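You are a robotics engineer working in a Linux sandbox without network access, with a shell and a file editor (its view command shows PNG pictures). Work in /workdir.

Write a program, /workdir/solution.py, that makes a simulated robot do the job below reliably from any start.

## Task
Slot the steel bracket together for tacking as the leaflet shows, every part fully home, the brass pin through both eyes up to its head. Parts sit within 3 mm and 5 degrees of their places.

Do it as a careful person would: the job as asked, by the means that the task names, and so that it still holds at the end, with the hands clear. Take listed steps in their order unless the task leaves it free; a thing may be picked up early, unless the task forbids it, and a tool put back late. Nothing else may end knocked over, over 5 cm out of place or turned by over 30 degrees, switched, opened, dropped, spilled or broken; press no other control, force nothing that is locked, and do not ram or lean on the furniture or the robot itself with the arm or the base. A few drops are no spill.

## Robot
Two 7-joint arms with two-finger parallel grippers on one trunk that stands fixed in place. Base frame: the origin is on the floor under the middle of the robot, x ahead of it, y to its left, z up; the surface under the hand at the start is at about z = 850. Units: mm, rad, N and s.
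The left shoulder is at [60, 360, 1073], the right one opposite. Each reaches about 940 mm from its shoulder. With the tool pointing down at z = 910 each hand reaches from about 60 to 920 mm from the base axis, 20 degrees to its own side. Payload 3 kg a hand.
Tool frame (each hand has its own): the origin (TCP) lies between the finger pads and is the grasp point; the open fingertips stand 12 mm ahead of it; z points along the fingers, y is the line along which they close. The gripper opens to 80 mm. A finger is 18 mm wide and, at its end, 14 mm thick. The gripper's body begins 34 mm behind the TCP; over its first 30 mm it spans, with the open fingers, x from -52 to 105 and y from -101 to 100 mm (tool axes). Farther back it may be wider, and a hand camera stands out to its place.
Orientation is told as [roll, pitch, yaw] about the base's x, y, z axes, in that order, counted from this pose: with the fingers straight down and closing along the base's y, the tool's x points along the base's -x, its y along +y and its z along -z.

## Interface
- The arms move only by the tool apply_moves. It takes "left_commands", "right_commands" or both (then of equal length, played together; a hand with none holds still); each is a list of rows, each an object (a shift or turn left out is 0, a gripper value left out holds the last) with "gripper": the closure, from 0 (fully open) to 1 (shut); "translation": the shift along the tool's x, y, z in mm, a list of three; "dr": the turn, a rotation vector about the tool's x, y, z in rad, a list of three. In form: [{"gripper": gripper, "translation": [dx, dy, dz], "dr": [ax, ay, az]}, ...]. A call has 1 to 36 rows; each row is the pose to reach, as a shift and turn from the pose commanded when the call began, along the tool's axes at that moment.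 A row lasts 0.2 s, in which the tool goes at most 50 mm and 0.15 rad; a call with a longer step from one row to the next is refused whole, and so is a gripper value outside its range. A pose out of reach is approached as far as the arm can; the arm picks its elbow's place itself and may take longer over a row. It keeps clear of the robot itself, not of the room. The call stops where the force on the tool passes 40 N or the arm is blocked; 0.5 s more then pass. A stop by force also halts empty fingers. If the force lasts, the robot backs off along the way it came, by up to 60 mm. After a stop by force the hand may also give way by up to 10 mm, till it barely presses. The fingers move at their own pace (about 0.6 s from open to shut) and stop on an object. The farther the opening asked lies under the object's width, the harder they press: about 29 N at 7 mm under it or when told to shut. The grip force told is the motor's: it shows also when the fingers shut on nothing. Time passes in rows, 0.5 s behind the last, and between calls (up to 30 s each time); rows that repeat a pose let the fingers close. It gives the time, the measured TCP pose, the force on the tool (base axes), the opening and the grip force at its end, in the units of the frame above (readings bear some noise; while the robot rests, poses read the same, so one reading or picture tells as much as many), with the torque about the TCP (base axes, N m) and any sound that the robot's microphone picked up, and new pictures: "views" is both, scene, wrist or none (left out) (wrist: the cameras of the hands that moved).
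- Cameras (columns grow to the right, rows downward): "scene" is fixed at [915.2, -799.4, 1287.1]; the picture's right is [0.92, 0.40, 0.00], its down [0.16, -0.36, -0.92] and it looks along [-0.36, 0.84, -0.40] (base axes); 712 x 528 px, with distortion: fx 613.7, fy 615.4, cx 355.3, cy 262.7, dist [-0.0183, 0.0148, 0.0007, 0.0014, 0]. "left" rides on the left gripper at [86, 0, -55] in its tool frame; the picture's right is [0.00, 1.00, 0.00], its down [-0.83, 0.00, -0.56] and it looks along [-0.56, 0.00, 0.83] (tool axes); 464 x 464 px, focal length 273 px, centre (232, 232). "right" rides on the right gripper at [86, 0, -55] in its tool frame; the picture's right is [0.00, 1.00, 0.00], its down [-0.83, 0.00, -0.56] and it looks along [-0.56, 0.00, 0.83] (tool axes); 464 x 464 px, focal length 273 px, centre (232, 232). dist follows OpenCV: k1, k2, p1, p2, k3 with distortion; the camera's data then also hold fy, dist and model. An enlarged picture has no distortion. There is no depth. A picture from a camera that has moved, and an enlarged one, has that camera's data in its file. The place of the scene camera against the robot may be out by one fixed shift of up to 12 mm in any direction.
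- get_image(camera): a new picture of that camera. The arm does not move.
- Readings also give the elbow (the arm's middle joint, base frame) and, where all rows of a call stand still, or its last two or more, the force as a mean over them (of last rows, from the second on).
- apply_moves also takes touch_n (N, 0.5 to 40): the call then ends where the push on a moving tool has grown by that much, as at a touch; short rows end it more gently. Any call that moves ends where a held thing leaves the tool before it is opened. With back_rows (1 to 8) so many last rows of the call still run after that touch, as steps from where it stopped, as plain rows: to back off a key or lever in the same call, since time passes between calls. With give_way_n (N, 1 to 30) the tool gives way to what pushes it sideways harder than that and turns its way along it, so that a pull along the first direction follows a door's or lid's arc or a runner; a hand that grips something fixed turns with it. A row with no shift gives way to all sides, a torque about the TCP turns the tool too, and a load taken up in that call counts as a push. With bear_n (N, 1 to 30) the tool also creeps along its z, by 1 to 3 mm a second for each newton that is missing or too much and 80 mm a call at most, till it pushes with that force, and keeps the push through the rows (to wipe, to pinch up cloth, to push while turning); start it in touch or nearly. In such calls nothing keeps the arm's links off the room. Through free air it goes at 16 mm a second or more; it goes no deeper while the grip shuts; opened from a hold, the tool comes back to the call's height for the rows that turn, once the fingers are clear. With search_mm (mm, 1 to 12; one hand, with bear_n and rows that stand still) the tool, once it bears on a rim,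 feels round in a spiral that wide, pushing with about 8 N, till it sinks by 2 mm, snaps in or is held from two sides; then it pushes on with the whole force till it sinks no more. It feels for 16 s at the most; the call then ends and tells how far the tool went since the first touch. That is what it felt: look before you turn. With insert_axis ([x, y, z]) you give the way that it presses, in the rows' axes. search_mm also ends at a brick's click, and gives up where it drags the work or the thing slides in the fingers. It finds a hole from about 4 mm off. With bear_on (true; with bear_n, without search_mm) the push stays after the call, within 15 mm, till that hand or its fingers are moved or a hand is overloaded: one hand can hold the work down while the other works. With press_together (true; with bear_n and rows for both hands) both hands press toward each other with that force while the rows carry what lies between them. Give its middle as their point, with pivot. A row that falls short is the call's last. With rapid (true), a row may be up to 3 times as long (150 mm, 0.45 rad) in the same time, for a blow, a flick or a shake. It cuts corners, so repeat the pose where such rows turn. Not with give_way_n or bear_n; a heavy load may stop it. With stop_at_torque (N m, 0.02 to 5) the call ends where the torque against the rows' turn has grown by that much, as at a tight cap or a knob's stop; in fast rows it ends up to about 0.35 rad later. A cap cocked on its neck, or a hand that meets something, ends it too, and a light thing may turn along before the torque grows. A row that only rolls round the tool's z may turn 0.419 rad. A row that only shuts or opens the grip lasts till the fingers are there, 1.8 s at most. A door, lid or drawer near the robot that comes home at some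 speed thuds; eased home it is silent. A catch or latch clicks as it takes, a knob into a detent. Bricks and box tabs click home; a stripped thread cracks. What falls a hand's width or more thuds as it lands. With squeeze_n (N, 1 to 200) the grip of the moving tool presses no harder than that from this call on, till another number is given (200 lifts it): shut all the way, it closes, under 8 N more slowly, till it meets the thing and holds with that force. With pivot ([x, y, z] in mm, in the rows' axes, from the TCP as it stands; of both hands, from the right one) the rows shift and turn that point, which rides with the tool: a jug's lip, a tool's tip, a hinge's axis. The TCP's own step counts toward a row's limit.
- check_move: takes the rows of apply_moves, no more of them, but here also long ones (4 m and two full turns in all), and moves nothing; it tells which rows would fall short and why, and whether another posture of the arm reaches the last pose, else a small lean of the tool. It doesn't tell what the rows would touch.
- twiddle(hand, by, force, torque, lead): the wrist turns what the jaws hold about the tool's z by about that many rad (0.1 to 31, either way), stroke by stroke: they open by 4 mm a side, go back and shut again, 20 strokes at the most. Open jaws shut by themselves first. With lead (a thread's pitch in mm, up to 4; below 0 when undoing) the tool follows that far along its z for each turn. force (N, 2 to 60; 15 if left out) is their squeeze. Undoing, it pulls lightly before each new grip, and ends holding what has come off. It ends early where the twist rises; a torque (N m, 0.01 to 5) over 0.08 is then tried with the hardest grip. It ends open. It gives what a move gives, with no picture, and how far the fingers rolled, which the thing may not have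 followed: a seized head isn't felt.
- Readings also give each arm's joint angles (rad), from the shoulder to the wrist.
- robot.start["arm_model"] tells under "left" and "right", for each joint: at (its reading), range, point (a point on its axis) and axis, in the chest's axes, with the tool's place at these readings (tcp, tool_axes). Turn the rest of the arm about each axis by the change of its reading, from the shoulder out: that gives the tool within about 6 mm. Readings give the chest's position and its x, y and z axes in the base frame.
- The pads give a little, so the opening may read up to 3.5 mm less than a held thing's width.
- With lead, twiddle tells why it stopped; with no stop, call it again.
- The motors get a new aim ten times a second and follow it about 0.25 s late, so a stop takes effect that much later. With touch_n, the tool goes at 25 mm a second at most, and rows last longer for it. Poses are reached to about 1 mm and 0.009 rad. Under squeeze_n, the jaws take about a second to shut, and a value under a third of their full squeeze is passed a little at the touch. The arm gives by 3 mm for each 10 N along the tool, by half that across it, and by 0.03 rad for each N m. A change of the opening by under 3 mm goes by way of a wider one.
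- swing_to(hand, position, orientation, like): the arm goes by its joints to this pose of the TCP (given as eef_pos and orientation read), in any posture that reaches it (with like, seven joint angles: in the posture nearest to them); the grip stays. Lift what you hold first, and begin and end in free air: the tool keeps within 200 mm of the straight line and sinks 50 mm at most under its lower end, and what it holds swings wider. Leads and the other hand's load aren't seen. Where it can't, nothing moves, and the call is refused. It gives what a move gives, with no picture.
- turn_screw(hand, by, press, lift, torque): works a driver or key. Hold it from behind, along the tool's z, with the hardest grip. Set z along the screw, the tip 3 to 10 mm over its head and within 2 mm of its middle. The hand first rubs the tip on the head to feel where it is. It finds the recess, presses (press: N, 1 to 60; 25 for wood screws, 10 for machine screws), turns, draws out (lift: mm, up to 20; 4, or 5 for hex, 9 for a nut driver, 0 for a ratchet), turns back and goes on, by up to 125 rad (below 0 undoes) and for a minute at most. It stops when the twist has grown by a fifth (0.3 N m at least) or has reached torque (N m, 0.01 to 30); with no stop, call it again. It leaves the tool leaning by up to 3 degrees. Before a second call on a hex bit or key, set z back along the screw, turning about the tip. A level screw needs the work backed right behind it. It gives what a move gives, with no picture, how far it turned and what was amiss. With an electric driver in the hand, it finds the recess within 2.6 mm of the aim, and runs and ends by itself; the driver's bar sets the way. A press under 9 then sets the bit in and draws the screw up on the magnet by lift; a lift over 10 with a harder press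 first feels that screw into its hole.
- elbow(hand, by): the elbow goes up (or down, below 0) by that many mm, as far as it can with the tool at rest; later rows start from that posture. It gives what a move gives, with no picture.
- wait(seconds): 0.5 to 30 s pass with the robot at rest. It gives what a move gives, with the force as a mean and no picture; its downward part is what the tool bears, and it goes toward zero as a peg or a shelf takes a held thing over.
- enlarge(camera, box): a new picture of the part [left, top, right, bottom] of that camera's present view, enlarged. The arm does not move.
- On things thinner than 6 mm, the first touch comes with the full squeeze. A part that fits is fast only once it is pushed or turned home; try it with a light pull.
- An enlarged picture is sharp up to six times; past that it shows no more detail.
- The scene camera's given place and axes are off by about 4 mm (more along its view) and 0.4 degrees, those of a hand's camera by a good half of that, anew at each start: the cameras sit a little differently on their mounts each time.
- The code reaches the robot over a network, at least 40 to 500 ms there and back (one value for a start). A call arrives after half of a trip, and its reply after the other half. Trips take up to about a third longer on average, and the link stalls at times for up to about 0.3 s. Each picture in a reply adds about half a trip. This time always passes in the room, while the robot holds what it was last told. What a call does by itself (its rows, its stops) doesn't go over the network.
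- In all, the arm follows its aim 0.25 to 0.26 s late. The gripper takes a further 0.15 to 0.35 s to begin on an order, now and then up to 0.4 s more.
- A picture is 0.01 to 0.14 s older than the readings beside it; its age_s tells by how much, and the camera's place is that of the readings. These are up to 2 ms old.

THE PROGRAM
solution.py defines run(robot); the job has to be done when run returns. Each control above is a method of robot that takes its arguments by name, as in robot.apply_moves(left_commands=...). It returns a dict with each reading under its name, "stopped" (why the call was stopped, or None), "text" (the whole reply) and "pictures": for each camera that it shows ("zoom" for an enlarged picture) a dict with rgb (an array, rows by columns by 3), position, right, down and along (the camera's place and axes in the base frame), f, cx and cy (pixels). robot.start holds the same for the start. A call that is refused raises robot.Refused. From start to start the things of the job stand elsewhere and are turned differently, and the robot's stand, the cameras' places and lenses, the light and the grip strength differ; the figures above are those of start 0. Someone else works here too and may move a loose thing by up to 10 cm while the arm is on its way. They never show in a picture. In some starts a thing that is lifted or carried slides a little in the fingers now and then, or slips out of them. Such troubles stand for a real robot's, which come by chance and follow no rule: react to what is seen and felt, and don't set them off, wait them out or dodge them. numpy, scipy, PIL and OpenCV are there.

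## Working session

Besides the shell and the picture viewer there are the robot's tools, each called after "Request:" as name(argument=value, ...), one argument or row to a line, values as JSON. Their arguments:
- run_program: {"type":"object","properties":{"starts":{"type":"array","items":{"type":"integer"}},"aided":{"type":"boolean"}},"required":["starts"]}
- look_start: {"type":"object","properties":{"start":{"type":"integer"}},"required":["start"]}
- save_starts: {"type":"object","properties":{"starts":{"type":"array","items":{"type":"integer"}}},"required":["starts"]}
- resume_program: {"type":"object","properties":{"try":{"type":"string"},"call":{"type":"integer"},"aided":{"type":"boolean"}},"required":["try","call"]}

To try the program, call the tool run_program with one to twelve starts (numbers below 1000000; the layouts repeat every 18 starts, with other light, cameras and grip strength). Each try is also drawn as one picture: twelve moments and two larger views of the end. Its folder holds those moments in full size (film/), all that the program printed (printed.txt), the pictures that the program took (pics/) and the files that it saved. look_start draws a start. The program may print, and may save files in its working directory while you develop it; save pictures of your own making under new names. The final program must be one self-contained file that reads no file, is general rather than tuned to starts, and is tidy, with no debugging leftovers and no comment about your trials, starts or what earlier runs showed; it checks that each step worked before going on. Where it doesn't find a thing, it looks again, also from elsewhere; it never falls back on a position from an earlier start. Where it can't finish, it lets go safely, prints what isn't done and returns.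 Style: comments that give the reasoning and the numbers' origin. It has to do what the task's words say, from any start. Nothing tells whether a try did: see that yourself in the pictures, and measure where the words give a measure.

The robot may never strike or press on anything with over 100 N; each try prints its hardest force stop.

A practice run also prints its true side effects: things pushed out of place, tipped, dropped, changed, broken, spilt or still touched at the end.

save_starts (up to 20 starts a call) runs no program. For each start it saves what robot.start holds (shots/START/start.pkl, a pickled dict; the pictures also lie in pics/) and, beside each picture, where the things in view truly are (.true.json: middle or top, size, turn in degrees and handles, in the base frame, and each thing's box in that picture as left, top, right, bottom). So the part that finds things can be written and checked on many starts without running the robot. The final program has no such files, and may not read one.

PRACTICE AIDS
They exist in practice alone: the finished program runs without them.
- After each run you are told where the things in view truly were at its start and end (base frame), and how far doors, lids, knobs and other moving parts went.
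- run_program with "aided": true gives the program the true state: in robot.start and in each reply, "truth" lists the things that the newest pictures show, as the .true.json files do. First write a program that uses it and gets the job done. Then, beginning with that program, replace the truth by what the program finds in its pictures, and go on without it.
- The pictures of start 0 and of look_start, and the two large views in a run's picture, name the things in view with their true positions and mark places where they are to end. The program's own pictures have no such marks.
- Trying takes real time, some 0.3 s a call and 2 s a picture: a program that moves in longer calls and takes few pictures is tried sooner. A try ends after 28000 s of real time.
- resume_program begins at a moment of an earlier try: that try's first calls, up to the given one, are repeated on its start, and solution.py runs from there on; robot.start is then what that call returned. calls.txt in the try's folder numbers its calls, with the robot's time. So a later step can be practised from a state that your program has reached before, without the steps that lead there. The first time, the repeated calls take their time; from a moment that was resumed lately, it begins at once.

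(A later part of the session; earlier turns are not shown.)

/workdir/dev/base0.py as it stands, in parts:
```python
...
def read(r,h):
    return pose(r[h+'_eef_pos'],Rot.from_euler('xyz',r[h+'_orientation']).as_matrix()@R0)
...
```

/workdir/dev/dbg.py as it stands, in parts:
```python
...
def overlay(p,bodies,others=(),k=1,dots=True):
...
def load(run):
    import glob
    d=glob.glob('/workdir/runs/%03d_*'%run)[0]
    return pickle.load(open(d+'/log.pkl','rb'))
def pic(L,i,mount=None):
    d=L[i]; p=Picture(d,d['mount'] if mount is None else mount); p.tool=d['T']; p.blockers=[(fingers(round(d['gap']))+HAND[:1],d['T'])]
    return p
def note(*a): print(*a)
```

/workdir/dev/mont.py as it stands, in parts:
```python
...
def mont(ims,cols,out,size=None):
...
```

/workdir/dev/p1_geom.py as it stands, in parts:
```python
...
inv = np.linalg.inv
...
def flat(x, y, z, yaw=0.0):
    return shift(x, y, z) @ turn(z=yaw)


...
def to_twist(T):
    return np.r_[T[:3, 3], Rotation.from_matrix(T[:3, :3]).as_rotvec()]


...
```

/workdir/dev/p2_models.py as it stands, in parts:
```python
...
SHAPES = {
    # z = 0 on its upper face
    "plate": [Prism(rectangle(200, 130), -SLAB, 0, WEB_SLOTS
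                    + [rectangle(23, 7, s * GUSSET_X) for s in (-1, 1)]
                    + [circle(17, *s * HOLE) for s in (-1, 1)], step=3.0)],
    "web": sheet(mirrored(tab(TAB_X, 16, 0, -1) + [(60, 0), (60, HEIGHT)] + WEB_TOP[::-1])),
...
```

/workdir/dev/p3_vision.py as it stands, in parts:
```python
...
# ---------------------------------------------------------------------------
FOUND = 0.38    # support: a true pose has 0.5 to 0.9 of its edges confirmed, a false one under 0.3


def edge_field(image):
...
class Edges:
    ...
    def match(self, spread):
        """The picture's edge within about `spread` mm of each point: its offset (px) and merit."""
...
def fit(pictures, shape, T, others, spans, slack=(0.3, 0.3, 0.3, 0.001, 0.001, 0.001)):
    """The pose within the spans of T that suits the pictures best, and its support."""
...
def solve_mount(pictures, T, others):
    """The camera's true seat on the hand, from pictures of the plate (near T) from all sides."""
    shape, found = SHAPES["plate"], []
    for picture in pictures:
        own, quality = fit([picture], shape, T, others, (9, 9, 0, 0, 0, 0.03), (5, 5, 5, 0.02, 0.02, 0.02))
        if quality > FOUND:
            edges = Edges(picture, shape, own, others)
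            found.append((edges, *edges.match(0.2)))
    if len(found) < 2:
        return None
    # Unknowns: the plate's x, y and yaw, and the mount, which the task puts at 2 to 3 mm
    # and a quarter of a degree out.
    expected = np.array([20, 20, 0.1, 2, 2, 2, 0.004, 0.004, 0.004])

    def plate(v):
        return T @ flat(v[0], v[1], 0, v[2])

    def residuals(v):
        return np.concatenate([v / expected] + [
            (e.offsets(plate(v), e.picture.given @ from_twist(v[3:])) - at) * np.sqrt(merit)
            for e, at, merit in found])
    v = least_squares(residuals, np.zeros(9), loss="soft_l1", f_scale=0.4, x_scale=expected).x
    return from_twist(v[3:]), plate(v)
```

Request:
run_program(
  starts=[23,24,28,19],
  aided=true,
)

```text
start 23: the program ran to its end; ended at 777 s after 302 calls; force stops 0; side effects: none; picture: runs/016_start23/film.png
truly, at the start (base frame, mm): slotted foot plate middle [773.0, -119.0, 854.0], turned 123.0 degrees; long web middle [482.0, 13.0, 894.0], turned -45.0 degrees; toe gusset middle [570.0, -76.0, 888.0], turned -45.0 degrees; eye lug middle [633.0, -12.0, 888.0], turned -45.0 degrees; bolt boss middle [713.0, -63.0, 869.0], turned 6.0 degrees; long web middle [513.0, 45.0, 894.0], turned -45.0 degrees; toe gusset middle [602.0, -45.0, 888.0], turned -45.0 degrees; eye lug middle [665.0, 20.0, 888.0], turned -45.0 degrees; bolt boss middle [851.0, 28.0, 861.0], turned 146.0 degrees; cross rib middle [545.0, 76.0, 887.0], turned -45.0 degrees; cross rib middle [577.0, 108.0, 887.0], turned -45.0 degrees; cross rib middle [609.0, 140.0, 887.0], turned -45.0 degrees; slotted deck middle [659.0, 189.0, 876.0], turned -45.0 degrees; brass lining pin middle [771.0, 136.0, 872.0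], turned 45.0 degrees; plate rack board middle [616.0, 83.0, 862.0], turned -45.0 degrees; clamp screw middle [902.0, -300.0, 948.0], turned to -240.0 degrees (shut -1440.0, open 1440.0)
truly, at the end (base frame, mm): slotted foot plate middle [493.0, -218.0, 854.0], turned 123.0 degrees; long web middle [478.0, -228.0, 883.0], turned -57.0 degrees; toe gusset middle [529.0, -274.0, 876.0], turned -57.0 degrees; eye lug middle [502.0, -231.0, 934.0], turned 33.0 degrees; bolt boss middle [570.0, -261.0, 861.0], turned 16.0 degrees; long web middle [509.0, -208.0, 883.0], turned -57.0 degrees; toe gusset middle [457.0, -161.0, 876.0], turned 123.0 degrees; eye lug middle [485.0, -205.0, 934.0], turned 33.0 degrees; bolt boss middle [416.0, -175.0, 861.0], turned 148.0 degrees; cross rib middle [517.0, -255.0, 883.0], turned 33.0 degrees; cross rib middle [470.0, -181.0, 883.0], turned 33.0 degrees; cross rib middle [493.0, -218.0, 883.0], turned 33.0 degrees; slotted deck middle [494.0, -218.0, 912.0], turned -57.0 degrees; brass lining pin middle [497.0, -224.0, 940.0], turned 33.0 degrees
truly, parts that move: clamp screw turns from -1440 (shut) to 1440 (open) degrees: -240 at the start, -240 to -240 on the way, -240 at the end; clamp pad slides from -7 (shut) to 7 (open) mm: -1.2 at the start, -1.2 to -1.2 on the way, -1.2 at the end; clamp arm slides from -20 (shut) to 60 (open) mm: 0.5 at the start, 0.5 to 0.5 on the way, 0.5 at the end
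done
tilts []
[]
real 756 cpu 100

start 24: the program ran to its end; ended at 779 s after 332 calls; force stops 0; side effects: none; picture: runs/016_start24/film.png
truly, at the start (base frame, mm): slotted foot plate middle [792.0, -188.0, 854.0], turned -38.0 degrees; long web middle [505.0, 14.0, 894.0], turned -47.0 degrees; toe gusset middle [591.0, -78.0, 888.0], turned -47.0 degrees; eye lug middle [656.0, -16.0, 888.0], turned -47.0 degrees; bolt boss middle [768.0, -195.0, 869.0], turned 67.0 degrees; long web middle [538.0, 45.0, 894.0], turned -47.0 degrees; toe gusset middle [624.0, -47.0, 888.0], turned -47.0 degrees; eye lug middle [689.0, 15.0, 888.0], turned -47.0 degrees; bolt boss middle [728.0, -76.0, 861.0], turned 59.0 degrees; cross rib middle [571.0, 76.0, 887.0], turned -47.0 degrees; cross rib middle [604.0, 106.0, 887.0], turned -47.0 degrees; cross rib middle [637.0, 137.0, 887.0], turned -47.0 degrees; slotted deck middle [688.0, 185.0, 876.0], turned -47.0 degrees; brass lining pin middle [798.0, 129.0, 872.0], turned 43.0 degrees; plate rack board middle [642.0, 80.0, 862.0], turned -47.0 degrees
truly, at the end (base frame, mm): slotted foot plate middle [476.0, -179.0, 854.0], turned -36.0 degrees; long web middle [487.0, -165.0, 883.0], turned -36.0 degrees; toe gusset middle [531.0, -219.0, 876.0], turned -36.0 degrees; eye lug middle [489.0, -189.0, 934.0], turned -126.0 degrees; bolt boss middle [564.0, -191.0, 861.0], turned 78.0 degrees; long web middle [466.0, -194.0, 883.0], turned -36.0 degrees; eye lug middle [463.0, -170.0, 934.0], turned -126.0 degrees; bolt boss middle [389.0, -167.0, 861.0], turned -24.0 degrees; cross rib middle [512.0, -205.0, 883.0], turned -126.0 degrees; cross rib middle [476.0, -180.0, 883.0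], turned -126.0 degrees; cross rib middle [441.0, -154.0, 883.0], turned -126.0 degrees; slotted deck middle [476.0, -179.0, 912.0], turned -36.0 degrees; brass lining pin middle [483.0, -184.0, 940.0], turned 54.0 degrees
truly, parts that move: clamp screw turns from -1440 (shut) to 1440 (open) degrees: -240 at the start, -240 to -240 on the way, -240 at the end; clamp pad slides from -7 (shut) to 7 (open) mm: -1.2 at the start, -1.2 to -1.2 on the way, -1.2 at the end; clamp arm slides from -20 (shut) to 60 (open) mm: 0.5 at the start, 0.5 to 0.5 on the way, 0.5 at the end
done
tilts []
[]
real 812 cpu 116

start 28: the program ran to its end; ended at 873 s after 349 calls; force stops 1, the hardest at 40 N; side effects: none; picture: runs/016_start28/film.png
truly, at the start (base frame, mm): slotted foot plate middle [804.0, -104.0, 854.0], turned 138.0 degrees; long web middle [422.0, -81.0, 894.0], turned -43.0 degrees; toe gusset middle [515.0, -166.0, 888.0], turned -43.0 degrees; eye lug middle [575.0, -100.0, 888.0], turned -43.0 degrees; bolt boss middle [775.0, -35.0, 869.0], turned 157.0 degrees; long web middle [453.0, -48.0, 894.0], turned -43.0 degrees; toe gusset middle [545.0, -133.0, 888.0], turned -43.0 degrees; eye lug middle [606.0, -67.0, 888.0], turned -43.0 degrees; bolt boss middle [658.0, 175.0, 861.0], turned -148.0 degrees; cross rib middle [483.0, -15.0, 887.0], turned -43.0 degrees; cross rib middle [514.0, 18.0, 887.0], turned -43.0 degrees; cross rib middle [545.0, 51.0, 887.0], turned -43.0 degrees; slotted deck middle [592.0, 103.0, 876.0], turned -43.0 degrees; brass lining pin middle [706.0, 54.0, 872.0], turned 47.0 degrees; clamp screw middle [866.0, -406.0, 948.0], turned to -240.0 degrees (shut -1440.0, open 1440.0); plate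 rack board middle [554.0, -5.0, 862.0], turned -43.0 degrees
truly, at the end (base frame, mm): slotted foot plate middle [661.0, -285.0, 854.0], turned 149.0 degrees; long web middle [651.0, -301.0, 883.0], turned -31.0 degrees; toe gusset middle [603.0, -251.0, 876.0], turned 149.0 degrees; eye lug middle [647.0, -278.0, 934.0], turned -121.0 degrees; bolt boss middle [572.0, -281.0, 861.0], turned -141.0 degrees; long web middle [670.0, -270.0, 883.0], turned -31.0 degrees; toe gusset middle [718.0, -319.0, 876.0], turned -31.0 degrees; eye lug middle [674.0, -294.0, 934.0], turned -121.0 degrees; bolt boss middle [749.0, -289.0, 861.0], turned -45.0 degrees; cross rib middle [623.0, -263.0, 883.0], turned -121.0 degrees; cross rib middle [661.0, -286.0, 883.0], turned -121.0 degrees; cross rib middle [698.0, -308.0, 883.0], turned -121.0 degrees; slotted deck middle [660.0, -286.0, 912.0], turned -31.0 degrees; brass lining pin middle [668.0, -290.0, 940.0], turned -122.0 degrees; clamp screw middle [866.0, -406.0, 948.0], turned to -240.0 degrees (shut -1440.0, open 1440.0); clamp pad middle [863.0, -410.0, 904.0], slid to -1.2 (shut -7.0, open 7.0)
truly, parts that move: clamp screw turns from -1440 (shut) to 1440 (open) degrees: -240 at the start, -240 to -240 on the way, -240 at the end; teaching monitor turns from -8 (shut) to 3 (open) degrees: 0 at the start, 0 to 0 on the way, 0 at the end; clamp pad slides from -7 (shut) to 7 (open) mm: -1.2 at the start, -1.2 to -1.2 on the way, -1.2 at the end; clamp arm slides from -20 (shut) to 60 (open) mm: 0.5 at the start, 0.5 to 0.6 on the way, 0.6 at the end
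FAILED 12 Lost('the pin is not where it was')
tilts []
['[16] SETBACK the right arm did not get there (stopped in row 2 (right hand): the force on the tool passed its limit at 40 N (the readings are from after the stop); the commanded pose is now the measured one)', '[118] SETBACK the pin is not where it was', '[131] SETBACK the pin is not where it was', '[138] SETBACK the pin is not where it was', '[145] SETBACK the pin is not where it was']
real 896 cpu 177

start 19: the program ran to its end; ended at 724 s after 237 calls; force stops 0; side effects: none; picture: runs/016_start19/film.png
truly, at the start (base frame, mm): slotted foot plate middle [752.0, -189.0, 854.0], turned -141.0 degrees; long web middle [470.0, -39.0, 894.0], turned -45.0 degrees; toe gusset middle [559.0, -128.0, 888.0], turned -45.0 degrees; eye lug middle [622.0, -64.0, 888.0], turned -45.0 degrees; bolt boss middle [696.0, -93.0, 861.0], turned 76.0 degrees; long web middle [502.0, -7.0, 894.0], turned -45.0 degrees; toe gusset middle [591.0, -96.0, 888.0], turned -45.0 degrees; eye lug middle [654.0, -32.0, 888.0], turned -45.0 degrees; bolt boss middle [793.0, -64.0, 861.0], turned 19.0 degrees; cross rib middle [534.0, 25.0, 887.0], turned -45.0 degrees; cross rib middle [566.0, 57.0, 887.0], turned -45.0 degrees; cross rib middle [598.0, 88.0, 887.0], turned -45.0 degrees; slotted deck middle [647.0, 138.0, 876.0], turned -45.0 degrees; brass lining pin middle [759.0, 85.0, 872.0], turned 45.0 degrees; plate rack board middle [605.0, 32.0, 862.0], turned -45.0 degrees; clamp screw middle [902.0, -371.0, 948.0], turned to -240.0 degrees (shut -1440.0, open 1440.0)
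truly, at the end (base frame, mm): slotted foot plate middle [442.0, -244.0, 854.0], turned -132.0 degrees; long web middle [428.0, -232.0, 883.0], turned -132.0 degrees; toe gusset middle [559.0, -128.0, 888.0], turned -45.0 degrees; eye lug middle [622.0, -64.0, 888.0], turned -45.0 degrees; bolt boss middle [696.0, -93.0, 861.0], turned 76.0 degrees; long web middle [455.0, -256.0, 883.0], turned -132.0 degrees; toe gusset middle [591.0, -96.0, 888.0], turned -45.0 degrees; eye lug middle [654.0, -32.0, 888.0], turned -45.0 degrees; bolt boss middle [420.0, -112.0, 861.0], turned 31.0 degrees; cross rib middle [518.0, 9.0, 878.0], turned -45.0 degrees; cross rib middle [566.0, 57.0, 887.0], turned -45.0 degrees; cross rib middle [441.0, -244.0, 883.0], turned -42.0 degrees; slotted deck middle [647.0, 138.0, 876.0], turned -45.0 degrees; brass lining pin middle [759.0, 85.0, 872.0], turned 45.0 degrees; plate rack board middle [605.0, 32.0, 862.0], turned -45.0 degrees; bracket leaflet middle [940.0, 120.0, 983.0], turned -45.0 degrees
truly, parts that move: clamp screw turns from -1440 (shut) to 1440 (open) degrees: -240 at the start, -240 to -240 on the way, -240 at the end; clamp pad slides from -7 (shut) to 7 (open) mm: -1.2 at the start, -1.2 to -1.2 on the way, -1.2 at the end; clamp arm slides from -20 (shut) to 60 (open) mm: 0.5 at the start, 0.5 to 0.6 on the way, 0.6 at the end
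FAILED 3 Trouble('the right arm did not get there (stopped in row 1 (right hand): the held thing left the tool; the commanded pose is now the measured one)')
tilts []
['[8] survey: the rack is not where it was', '[12] survey: the rack is not where it was', '[16] survey: the rack is not where it was', '[16] SETBACK the rack is not where it was', '[20] survey: the rack is not where it was', '[24] survey: the rack is not where it was', '[28] survey: the rack is not where it was', '[28] SETBACK the rack is not where it was', '[32] survey: the rack is not where it was', '[36] survey: the rack is not where it was', '[40] survey: the rack is not where it was', '[40] SETBACK the rack is not where it was', '[44] survey: the rack is not where it was', '[48] survey: the rack is not where it was', '[91] DROPPED rib [532.0 27.7 976.9] None', '[91] SETBACK the rib is not where it was', '[91] SETBACK the right arm did not get there (stopped in row 1 (right hand): the held thing left the tool; the commanded pose is now the measured one)']
real 706 cpu 210
```

```bash
cd /workdir/runs; cut -c1-170 016_start19/notes.txt | sed -n '1,14p'; echo ...; cut -c1-200 016_start19/notes.txt | tail -22; tail -8 016_start19/calls.txt | cut -c1-260; cat /tmp/m17.txt | cut -c1-200
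```

```text
[3] rack [604.4 34.2] -0.78 0.65
[3] leaflet [185.8 214.4 -11.9 -0.000 0.000 0.007] 0.63
[3] plate [752.5 -190.3] 0.62
[8] mount right 5 [-1.2 -0.4 3.9 0.007 0.007 -0.024]
[8] sight rack [-0.9 -1.5 0.6 0.000 0.000 0.019] 0.32 exposure 3.31
[8] survey: the rack is not where it was
[12] rack [604.6 33.9] -0.78 0.66
[12] plate [752.9 -187.7] 0.74
[12] sight rack [-1.2 -0.8 -0.3 0.000 -0.000 0.009] 0.29 exposure 3.65
[12] survey: the rack is not where it was
[16] rack [604.9 34.1] -0.78 0.67
[16] plate [750.5 -190.3] 0.75
[16] sight rack [-2.0 -2.7 0.6 -0.000 0.000 0.024] 0.37 exposure 2.31
[16] survey: the rack is not where it was
...
[89] sight plate [-3.2 -1.1 -0.8 -0.000 -0.000 0.008] 0.55 exposure 0.52
[90] sight rib [-0.2 -1.4 -0.000 -0.013 0.000 0.002] 0.61 exposure 0.24
[90] seated rib [-0.2 -1.4 -0.000 -0.013 0.000 0.002]
[90] PLAN rib right 0.33 0.00
[91] sight rib [-0.1 0.4 0.000 -0.012 -0.000 -0.001] 0.70 exposure 0.42
[91] gripped rib 6.00 [0.4 0.9 0.3 -0.001 -0.003 0.005] [-0.5 -0.3 0.040]
[91] DROPPED rib [532.0 27.7 976.9] None
[91] SETBACK the rib is not where it was
[91] SETBACK the right arm did not get there (stopped in row 1 (right hand): the held thing left the tool; the commanded pose is now the measured one)
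[91] FAILED in look
    self.travel(arm, T, rest=3, gap=None if arm.part else FULL_GAP)
    ~~~~~~~~~~~^^^^^^^^^^^^^^^^^^^^^^^^^^^^^^^^^^^^^^^^^^^^^^^^^^^^
  File "solution.py", line 1180, in travel
    self.stand_by(other)
    ~~~~~~~~~~~~~^^^^^^^
  File "solution.py", line 1214, in stand_by
    self.expect(arm, arm.move(self.overhead(arm, arm.aim), above, rest))
    ~~~~~~~~~~~^^^^^^^^^^^^^^^^^^^^^^^^^^^^^^^^^^^^^^^^^^^^^^^^^^^^^^^^^
  File "solution.py", line 1207, in expect
    raise Trouble(f"the {arm.side} arm did not get there ({stopped})")
<run_path>.Trouble: the right arm did not get there (stopped in row 1 (right hand): the held thing left the tool; the commanded pose is now the measured one)

230 708.4 s enlarge
231 715.3 s apply_moves
232 715.5 s enlarge
233 719.2 s apply_moves
234 720.5 s apply_moves
235 722.6 s apply_moves
236 723.6 s apply_moves
237 723.9 s get_image
hook right [-78.-42.j -88.-47.j   1. +0.j] [-0.2  0.5  3.1  0.1]
hook right [-78.-42.j -88.-47.j   1. +0.j] [0.  0.5 3.1 0.1]
hook right [-78.-42.j -92.+39.j   1. +0.j] [0.4 0.5 3.1 0.1]
hook right [-78.-42.j -98.-19.j   1. +0.j] [0.4 0.5 3.1 0.1]
hook right [100. +0.j -39.+10.j   0. +0.j] [0.  0.1 3.1 0. ]
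PLAN web right 0.18 0.00
PLAN web right 0.62 0.00
PLAN rib right 0.89 0.00
PLAN rib right 0.89 0.00
PLAN rib right 0.89 0.00
PLAN gusset right 3.04 0.00
PLAN gusset right 3.31 0.00
PLAN boss right 4.11 0.00
17 8 tows 5 parks 0 left 0 maxcost 4 plate [ 695. -258.] 246s room 99 reach 0 cpu 201 Trouble('there is no way to move a boss aside')
```

View /workdir/runs/016_start19/film.png

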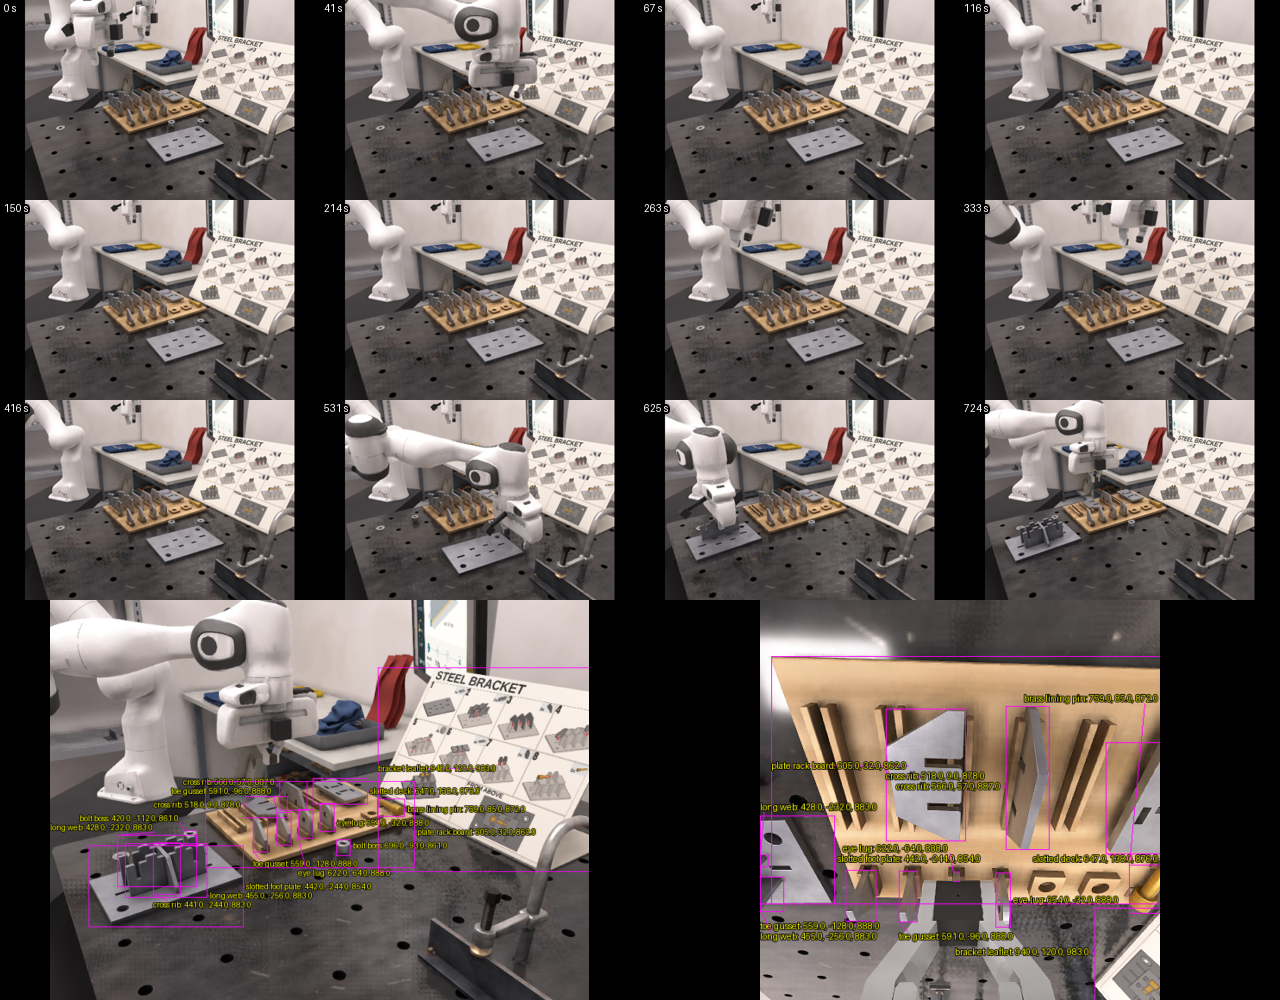

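```bash
cd /workdir/dev; cat > c1.py <<'E'
from dbg import *
def L_(run,n): return pickle.load(open(f'/workdir/runs/{run:03d}_start{n}/log.pkl','rb'))
L=L_(16,19)
tr=[t for t in L[4]['truth'] if 'foot' in t['name']][0]; print(tr)
Tt=flat(*tr['centre'][:2],858,np.radians(tr['yaw']))
ims=[]
for i in range(4,9):
    p=pic(L,i,np.eye(4)); th=L[i]['things']; T=[t[1] for t in th if t[0]=='plate'][0]
    others=[(SHAPES[k],t) for k,t,_ in th if k not in('plate','fixtures')]
    own,q=fit([p],SHAPES['plate'],T,others,(9, 9, 0, 0, 0, 0.03), (5, 5, 5, 0.02, 0.02, 0.02))
    print(i,L[i]['T'][:3,3].round(),to_twist(inv(T)@own),round(q,2),[t['centre'] for t in L[i]['truth'] if 'foot' in t['name']], p.f, L[i]['bias'])
    ims.append(overlay(p,[(SHAPES['plate'],own)],others))
mont(ims,3,(420,420))
E
cat mont.py; python3 c1.py; grep mount ../runs/016*/notes.txt ../runs/015*/notes.txt | cut -c1-150
```

```text
import cv2,numpy as np,pickle,sys
def mont(ims,cols,out,size=None):
    if size: ims=[cv2.resize(i,size,interpolation=cv2.INTER_AREA) for i in ims]
    h=max(i.shape[0] for i in ims); w=max(i.shape[1] for i in ims)
    rows=(len(ims)+cols-1)//cols
    M=np.zeros((rows*h,cols*w,3),np.uint8)
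    for k,i in enumerate(ims):
        if i.ndim==2: i=np.dstack([i]*3)
        M[k//cols*h:k//cols*h+i.shape[0],k%cols*w:k%cols*w+i.shape[1]]=i
    cv2.imwrite(out,M[...,::-1])
if __name__=='__main__':
    L=pickle.load(open(sys.argv[1]+'/log.pkl','rb'))
    idx=eval(sys.argv[2]); cols=int(sys.argv[3])
    sz=eval(sys.argv[4]) if len(sys.argv)>4 else None
    ims=[]
    for i in idx:
        im=L[i]['rgb'].copy(); cv2.putText(im,f"{i} {L[i]['tag']}",(5,20),0,.6,(255,255,0),1); ims.append(im)
    mont(ims,cols,'/workdir/pics/v.png',sz)
{'name': 'slotted foot plate', 'centre': [752.0, -189.0, 854.0], 'size': [200.0, 130.0, 8.0], 'yaw': -141.0, 'tilt': 0, 'foot_top_z': [850.0, 858.0]}
4 [ 736. -152.  993.] [ 1.827 -0.436 -0.019 -0.002 -0.002  0.001] 0.41 [[752.0, -189.0, 854.0]] 428.3 [-1.239  0.528 -1.072]
5 [ 617. -224. 1132.] [-0.685  1.096  5.92  -0.016 -0.007 -0.001] 0.75 [[752.0, -189.0, 854.0]] 777.8 [-1.256  0.452 -1.138]
6 [ 715. -199.  986.] [-0.841  2.611 -0.075  0.002 -0.003  0.001] 0.43 [[752.0, -189.0, 854.0]] 437.2 [-1.306  0.525 -1.105]
7 [ 760. -233.  995.] [-0.299  2.618  1.391  0.001  0.002  0.001] 0.46 [[752.0, -189.0, 854.0]] 418.4 [-1.298  0.481 -1.201]
8 [ 795. -186.  994.] [1.034 3.149 0.249 0.018 0.003 0.   ] 0.43 [[752.0, -189.0, 854.0]] 443.3 [-1.301  0.561 -1.079]
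../runs/016_start19/notes.txt:[8] mount right 5 [-1.2 -0.4 3.9 0.007 0.007 -0.024]
../runs/016_start23/notes.txt:[8] mount right 5 [-0.7 4.2 -0.018 0.003 0.003 0.002]
../runs/016_start23/notes.txt:[85] mount left 5 [-2.5 -0.3 -2.0 -0.001 0.002 0.002]
../runs/016_start24/notes.txt:[8] mount right 5 [-1.6 1.1 -0.5 0.003 0.002 0.000]
../runs/016_start24/notes.txt:[32] mount left 5 [-2.1 0.6 -0.056 0.004 0.001 -0.004]
../runs/016_start28/notes.txt:[8] mount right 5 [-0.9 -1.3 -2.4 0.001 0.001 0.002]
../runs/016_start28/notes.txt:[115] mount left 5 [2.4 -1.8 3.1 0.002 0.002 0.000]
../runs/015_start0/notes.txt:[9] mount right 5 [1.5 -1.4 2.2 0.001 0.002 -0.000]
../runs/015_start0/notes.txt:[20] mount left 5 [0.5 -0.6 -2.4 -0.003 -0.004 0.000]
../runs/015_start12/notes.txt:[9] mount right 5 [-0.8 5.7 -1.7 0.007 0.002 0.001]
../runs/015_start3/notes.txt:[9] mount right 5 [-0.8 1.9 1.3 -0.000 0.000 -0.000]
../runs/015_start4/notes.txt:[9] mount right 5 [-0.8 0.8 2.7 0.001 -0.003 0.003]
../runs/015_start4/notes.txt:[60] mount left 5 [-2.3 1.6 -1.1 -0.005 -0.000 0.006]
../runs/015_start7/notes.txt:[9] mount right 5 [1.8 0.9 -0.9 0.000 -0.004 0.003]
../runs/015_start7/notes.txt:[20] mount left 5 [0.9 1.1 -0.2 -0.002 -0.003 -0.005]
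../runs/015_start8/notes.txt:[9] mount right 5 [-1.3 2.3 -0.4 0.001 -0.001 -0.000]Traceback (most recent call last):
  File "/workdir/dev/c1.py", line 13, in <module>
    mont(ims,3,(420,420))
    ~~~~^^^^^^^^^^^^^^^^^
  File "/workdir/dev/mont.py", line 10, in mont
    cv2.imwrite(out,M[...,::-1])
    ~~~~~~~~~~~^^^^^^^^^^^^^^^^^
cv2.error: OpenCV(4.12.0) :-1: error: (-5:Bad argument) in function 'imwrite'
> Overload resolution failed:
>  - Expected 'filename' to be a str or path-like object
>  - Expected 'filename' to be a str or path-like object
```

```bash
cd /workdir/dev; cat >> dbg.py <<'E'
def L_(run,n): return pickle.load(open(f'/workdir/runs/{run:03d}_start{n}/log.pkl','rb'))
def show(ims,cols,size=(420,420)): mont(ims,cols,'/workdir/pics/v.png',size)
def bodies_of(L,i,*but): return [(SHAPES[k],t) for k,t,_ in L[i]['things'] if k not in but+('fixtures',)]
def truth(L,i,name): return [t for t in L[i]['truth'] or [] if name in t['name']]
E
sed -i 's/^mont(ims.*/show(ims,3)/; /^def L_/d' c1.py; python3 c1.py >/dev/null
```

```text
(no output)
```

View /workdir/pics/v.png

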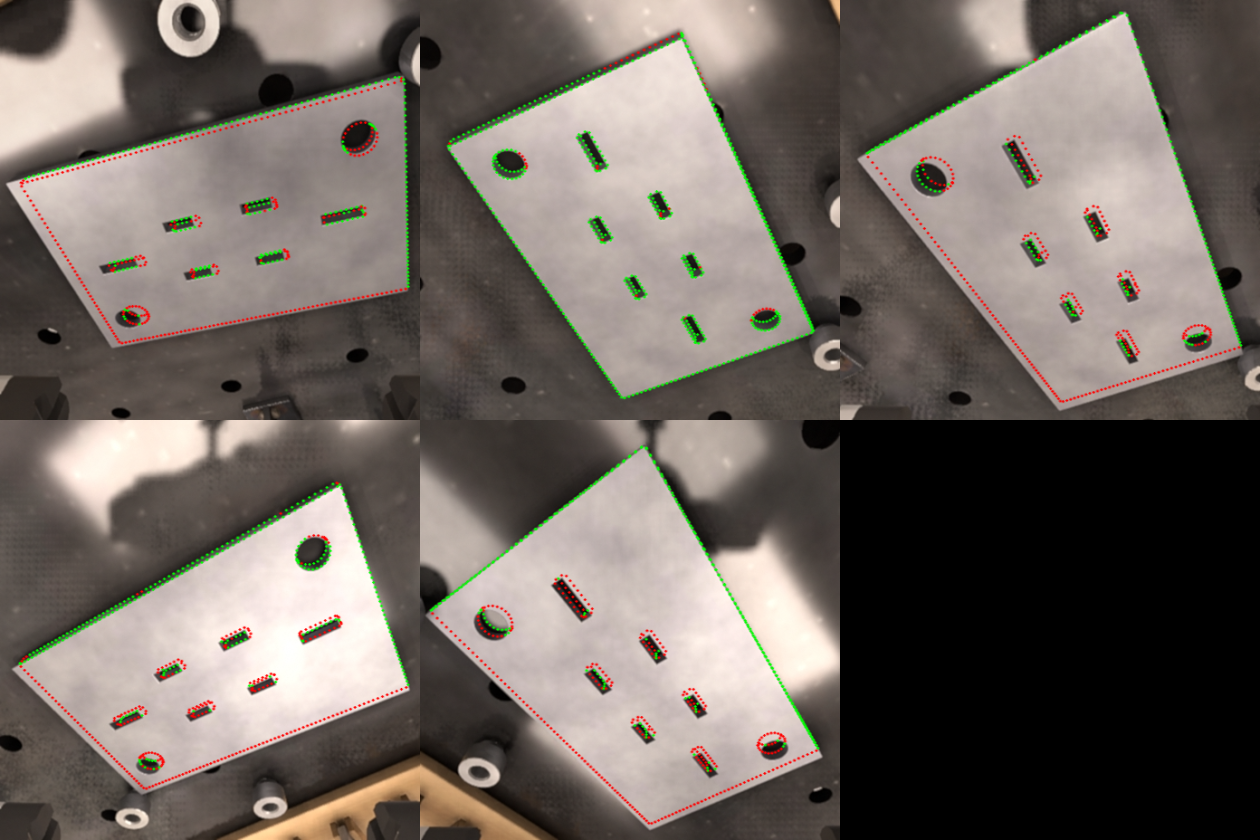

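```bash
cd /workdir/dev; python3 - <<'E'
s=open('p3_vision.py').read()
s=s.replace("""        own, quality = fit([picture], shape, T, others, (9, 9, 0, 0, 0, 0.03), (5, 5, 5, 0.02, 0.02, 0.02))
        if quality > FOUND:""","""        own, quality = fit([picture], shape, T, others, (13, 13, 10, 0, 0, 0.03), (5, 5, 5, 0.02, 0.02, 0.02))
        note("  own", to_twist(inv(T) @ own), quality)
        if quality > SURE:""")
s=s.replace("""FOUND = 0.38    # support: a true pose has 0.5 to 0.9 of its edges confirmed, a false one under 0.3
""","""FOUND = 0.38    # support: a true pose has 0.5 to 0.9 of its edges confirmed, a false one under 0.3
SURE = 0.52     # more than the plate gets with only two of its sides in place
""")
open('p3_vision.py','w').write(s)
E
cat > c2.py <<'E'
from dbg import *
import re,time
for run,n in [(16,19),(16,23),(16,24),(16,28),(15,12),(15,4)]:
    L=L_(run,n)
    for line in open(f'/workdir/runs/{run:03d}_start{n}/notes.txt'):
        m=re.match(r'\[(\d+)\] mount \w+ (\d)',line)
        if m:
            j,c=map(int,m.groups()); ps=[pic(L,i,np.eye(4)) for i in range(j-c+1,j+1)]
            T=[t[1] for t in L[j]['things'] if t[0]=='plate'][0]
            import dbg; q=[]; dbg.note=lambda *a:q.append(round(float(a[2]),2))
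            t0=time.time(); r=solve_mount(ps,T,bodies_of(L,j,'plate'))
            print(n,line.strip()[:70],'->',to_twist(r[0]),q,round(time.time()-t0,1))
E
python3 c2.py; cut -c1-170 ../runs/016_start28/notes.txt | sed -n '/\[1[3-9]\]/p' | head -20;  cut -c1-170 ../runs/016_start28/notes.txt | sed -n '/\[11[0-9]\]/p;/\[12[0-9]\]/p;/\[13[01]\]/p'
```

```text
19 [8] mount right 5 [-1.2 -0.4 3.9 0.007 0.007 -0.024] -> [ 0.239 -2.377  6.164  0.003  0.004 -0.004] [0.78, 0.74, 0.79, 0.79, 0.74] 2.0
23 [8] mount right 5 [-0.7 4.2 -0.018 0.003 0.003 0.002] -> [-0.519  3.941 -0.262  0.003  0.002  0.002] [0.84, 0.81, 0.82, 0.81, 0.77] 2.1
23 [85] mount left 5 [-2.5 -0.3 -2.0 -0.001 0.002 0.002] -> [-2.513 -0.259 -2.021 -0.001  0.002  0.002] [0.84, 0.89, 0.9, 0.84, 0.83] 1.8
24 [8] mount right 5 [-1.6 1.1 -0.5 0.003 0.002 0.000] -> [-1.564  1.065 -0.521  0.003  0.002  0.   ] [0.83, 0.8, 0.84, 0.83, 0.84] 2.9
24 [32] mount left 5 [-2.1 0.6 -0.056 0.004 0.001 -0.004] -> [-2.061  0.576 -0.055  0.004  0.001 -0.004] [0.87, 0.9, 0.89, 0.92, 0.88] 3.0
28 [8] mount right 5 [-0.9 -1.3 -2.4 0.001 0.001 0.002] -> [-0.873 -1.289 -2.378  0.001  0.001  0.002] [0.86, 0.79, 0.81, 0.79, 0.85] 3.0
28 [115] mount left 5 [2.4 -1.8 3.1 0.002 0.002 0.000] -> [ 2.201 -1.685  3.122  0.003  0.003  0.001] [0.55, 0.79, 0.83, 0.62, 0.87] 2.5
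12 [9] mount right 5 [-0.8 5.7 -1.7 0.007 0.002 0.001] -> [-0.697  5.363 -1.869  0.006  0.001  0.002] [0.85, 0.83, 0.81, 0.79, 0.75] 2.0
4 [9] mount right 5 [-0.8 0.8 2.7 0.001 -0.003 0.003] -> [-1.002  0.758  2.762  0.001 -0.002  0.004] [0.72, 0.66, 0.71, 0.73, 0.73] 3.2
4 [60] mount left 5 [-2.3 1.6 -1.1 -0.005 -0.000 0.006] -> [-2.226  1.813 -1.151 -0.005 -0.     0.003] [0.7, 0.78, 0.77, 0.68, 0.68] 1.7
[13] sight boss [0.3 -0.064 -0.000 -0.000 0.000 -0.000] 0.54 exposure 0.17
[13] gripped boss 23.00 [0.6 0.7 0.4 -0.003 -0.001 -0.002] [0.2 -0.1 -0.2]
[14]    TRUE in tool frame [1.3 -0.8 -0.9] tilt 2
[14] load boss [0.2 0.079 0.3 -0.001 0.000 0.000] 0.42 | 0.41 [1.1 -0.1 -0.000] 0.44 [1.9 -0.6 -0.000] 0.44
[14] set down boss [2.3 -2.5 -0.3 0.003 -0.002 -0.003]
[15] sight boss [3.3 1.8 0.002 0.001 0.000 0.000] 0.65 exposure 0.17
[15] hook right [-0. -65.j  0.+150.j  0.  +0.j] [0.000 0.5 0.000 0.000]
[16] sight plate [-0.5 1.0 0.4 -0.000 -0.000 0.000] 0.83 exposure 0.25
[16] hooked -0.26 [0.7 -0.6 0.6]
[16] towed -4.56 [-2.6 4.9 17.6] None
[16] SETBACK the right arm did not get there (stopped in row 2 (right hand): the force on the tool passed its limit at 40 N (the readings are from after the stop); the co
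[110] sight lug [0.084 -0.1 -0.001 -0.002 -0.000 0.001] 0.80 exposure 0.16
[110] seated lug [0.084 -0.1 -0.001 -0.002 -0.000 0.001]
[115] mount left 5 [2.4 -1.8 3.1 0.002 0.002 0.000]
[116] sight pin [-1.7 1.9 -0.001 -0.000 0.001 -0.019] 0.54 exposure 0.20
[116] gripped pin 66.70 [-0.3 1.3 2.9 0.000 0.001 0.002] [0.010 -0.2 0.080]
[117] load pin [0.2 -1.0 -0.2 0.000 -0.004 0.003] 0.57 | 0.49 [0.2 -0.2 -0.004] 0.58 [0.9 1.4 -0.003] 0.67
[117] set down pin [0.056 -0.8 0.8 0.004 0.003 -0.001]
[118] sight pin [1.5 0.9 -0.000 0.000 0.000 -0.007] 0.34 exposure 0.19
[118] SETBACK the pin is not where it was
[122] rack [552.5 -4.6] -0.75 0.60
[122] plate [660.6 -283.8] 0.72
[122] sight rack [-0.014 -0.3 0.2 0.000 0.000 -0.001] 0.58 exposure 4.09
[124] examined pin [428.3 -87.8 883.9] [-0.076 0.067 1.0] 0.52
[124] PLAN pin right 17.19 0.00
[125] sight pin [0.3 -0.3 -0.000 -0.000 0.001 0.006] 0.50 exposure 0.21
[125] gripped pin 18.80 [0.8 -0.2 -1.3 -0.002 -0.002 0.003] [-0.2 -0.2 0.1]
[127] load pin [0.2 0.1 0.2 0.000 0.000 0.001] 0.25 | 0.22 [0.8 -0.044 0.000] 0.24 [-0.4 1.0 0.000] 0.31
[127] sight plate [-0.4 0.054 0.5 -0.000 -0.000 0.000] 0.70 exposure 0.32
[127] sight deck [-0.018 0.051 0.005 -0.000 -0.000 -0.000] 0.75 exposure 0.19
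[129] load pin [0.1 -0.2 0.1 -0.000 0.000 0.001] 0.37 | 0.29 [0.3 0.005 0.000] 0.29 [-3.3 2.5 -0.000] 0.37
[129] sight plate [-0.037 0.4 0.3 0.000 -0.000 -0.001] 0.77 exposure 0.34
[129] hidden deck 0.05
[129] pin [-0.5 1.6 -0.3 -0.003 0.001 0.000] [1.1 0.9 -0.2] False
[130] sight plate [0.6 -0.3 0.3 -0.000 -0.000 0.001] 0.76 exposure 0.40
[130] sight deck [-0.017 -0.4 0.008 -0.000 -0.000 0.002] 0.76 exposure 0.29
[131] sight pin [-3.0 0.3 0.001 0.000 0.000 -0.024] 0.41 exposure 0.09
[131] seated pin [-3.0 0.3 0.001 0.000 0.000 -0.024]
[131] SETBACK the pin is not where it was
```

```bash
cd /workdir/dev; cat > c3.py <<'E'
from dbg import *
L=L_(16,28)
for i in (15,16,17,18,21,22,23,24,25,26,27):
    print(i,L[i]['time'],L[i]['T'][:3,3].round(),[(t['centre'],t['yaw']) for t in truth(L,i,'foot')+truth(L,i,'boss')])
show([L[i]['rgb'] for i in (16,17,118,130,131,133)],3)
E
python3 c3.py; grep -h -E "hook|towed" ../runs/016_start{19,23,24,28}/notes.txt | cut -c1-120
```

```text
15 None [ 452. -199.  961.] [([804.0, -104.0, 854.0], 138.0), ([453.0, -199.0, 861.0], -142.0), ([658.0, 175.0, 861.0], -148.0)]
16 None [852. -47. 964.] [([804.0, -104.0, 854.0], 138.0), ([453.0, -199.0, 861.0], -142.0), ([658.0, 175.0, 861.0], -148.0)]
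17 None [ 654.  136. 1163.] [([751.0, -173.0, 854.0], 149.0), ([453.0, -199.0, 861.0], -142.0), ([658.0, 175.0, 861.0], -148.0)]
18 None [ 514.  -36. 1173.] [([751.0, -173.0, 854.0], 149.0), ([453.0, -199.0, 861.0], -142.0), ([658.0, 175.0, 861.0], -148.0)]
21 None [606. 164. 981.] [([751.0, -173.0, 854.0], 149.0), ([453.0, -199.0, 861.0], -142.0), ([658.0, 175.0, 861.0], -148.0)]
22 None [671. 133. 988.] [([751.0, -173.0, 854.0], 149.0), ([453.0, -199.0, 861.0], -142.0), ([658.0, 175.0, 861.0], -148.0)]
23 None [ 486. -215.  987.] [([751.0, -173.0, 854.0], 149.0), ([453.0, -199.0, 861.0], -142.0), ([658.0, 175.0, 861.0], -148.0)]
24 None [ 438. -165.  988.] [([751.0, -173.0, 854.0], 149.0), ([453.0, -199.0, 861.0], -142.0), ([658.0, 175.0, 861.0], -148.0)]
25 None [ 793. -103.  961.] [([751.0, -173.0, 854.0], 149.0), ([453.0, -199.0, 861.0], -142.0), ([658.0, 175.0, 861.0], -148.0)]
26 None [ 687. -209.  959.] [([661.0, -285.0, 854.0], 149.0), ([453.0, -199.0, 861.0], -142.0), ([658.0, 175.0, 861.0], -148.0)]
27 None [421. -79. 957.] [([661.0, -285.0, 854.0], 149.0), ([453.0, -199.0, 861.0], -142.0), ([658.0, 175.0, 861.0], -148.0)]
[59] hook right [100. +0.j -87.-22.j   0. +0.j] [0.000 0.3 0.000 0.000]
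[60] hooked 1.02 [0.1 0.2 -0.7]
[60] towed -1.98 [4.9 3.6 3.4] None
[61] hook right [100. +0.j -39.-10.j   0. +0.j] [0.000 0.1 0.000 0.000]
[62] hooked -0.50 [0.2 -0.2 0.9]
[62] towed -2.00 [4.9 3.7 1.7] None
[63] hook right [ 100. +0.j -145.+37.j    0. +0.j] [0.000 0.1 0.000 0.000]
[64] hooked -1.17 [-0.3 0.000 0.5]
[64] towed -1.47 [4.6 2.2 1.9] None
[65] hook right [-0.-65.j 22.+87.j  0. +0.j] [0.000 0.1 3.1 0.000]
[66] hooked -0.09 [-0.4 0.1 0.6]
[66] towed -0.29 [3.3 -4.3 1.9] None
[67] hook right [-0.-65.j  0.+90.j  0. +0.j] [0.000 0.1 3.1 0.000]
[68] hooked -0.31 [0.000 0.3 0.3]
[68] towed -2.01 [4.5 -3.5 1.5] None
[18] hook right [ -0. -65.j -37.+145.j   0.  +0.j] [0.000 0.3 0.000 0.000]
[19] hooked 0.02 [-0.6 0.8 -0.6]
[19] towed -2.68 [4.5 3.8 4.8] None
[20] hook right [-0. -65.j  0.+150.j  0.  +0.j] [0.000 0.1 0.000 0.000]
[21] hooked -0.14 [0.000 0.9 0.5]
[21] towed -1.84 [5.2 2.4 3.5] None
[22] hook right [-100.+0.j   90.+0.j    0.+0.j] [0.000 0.1 3.1 0.000]
[23] hooked 0.40 [0.1 -0.4 0.3]
[23] towed -0.80 [2.3 -3.8 2.8] None
[22] hook right [-0. -65.j 37.+145.j  0.  +0.j] [0.000 0.3 0.000 0.000]
[23] hooked 2.61 [0.3 0.3 -0.4]
[23] towed -0.79 [3.5 4.8 5.9] None
[32] hook left [78.+42.j 88.+47.j  1. +0.j] [0.000 0.5 3.1 0.085]
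[33] hooked 4.39 [1.8 1.5 7.9]
[33] towed 4.69 [9.1 -0.9 13.1] None
[34] hook right [-100.+0.j  150.+0.j    0.+0.j] [0.000 0.1 0.000 0.000]
[35] hooked 0.79 [0.3 0.1 0.3]
[35] towed -1.01 [4.4 -3.3 0.9] None
[15] hook right [-0. -65.j  0.+150.j  0.  +0.j] [0.000 0.5 0.000 0.000]
[16] hooked -0.26 [0.7 -0.6 0.6]
[16] towed -4.56 [-2.6 4.9 17.6] None
[24] hook right [-0. -65.j 37.+145.j  0.  +0.j] [0.000 0.1 0.000 0.000]
[25] hooked -0.10 [0.4 -0.1 -0.4]
[25] towed -1.30 [2.1 3.5 3.9] None
```

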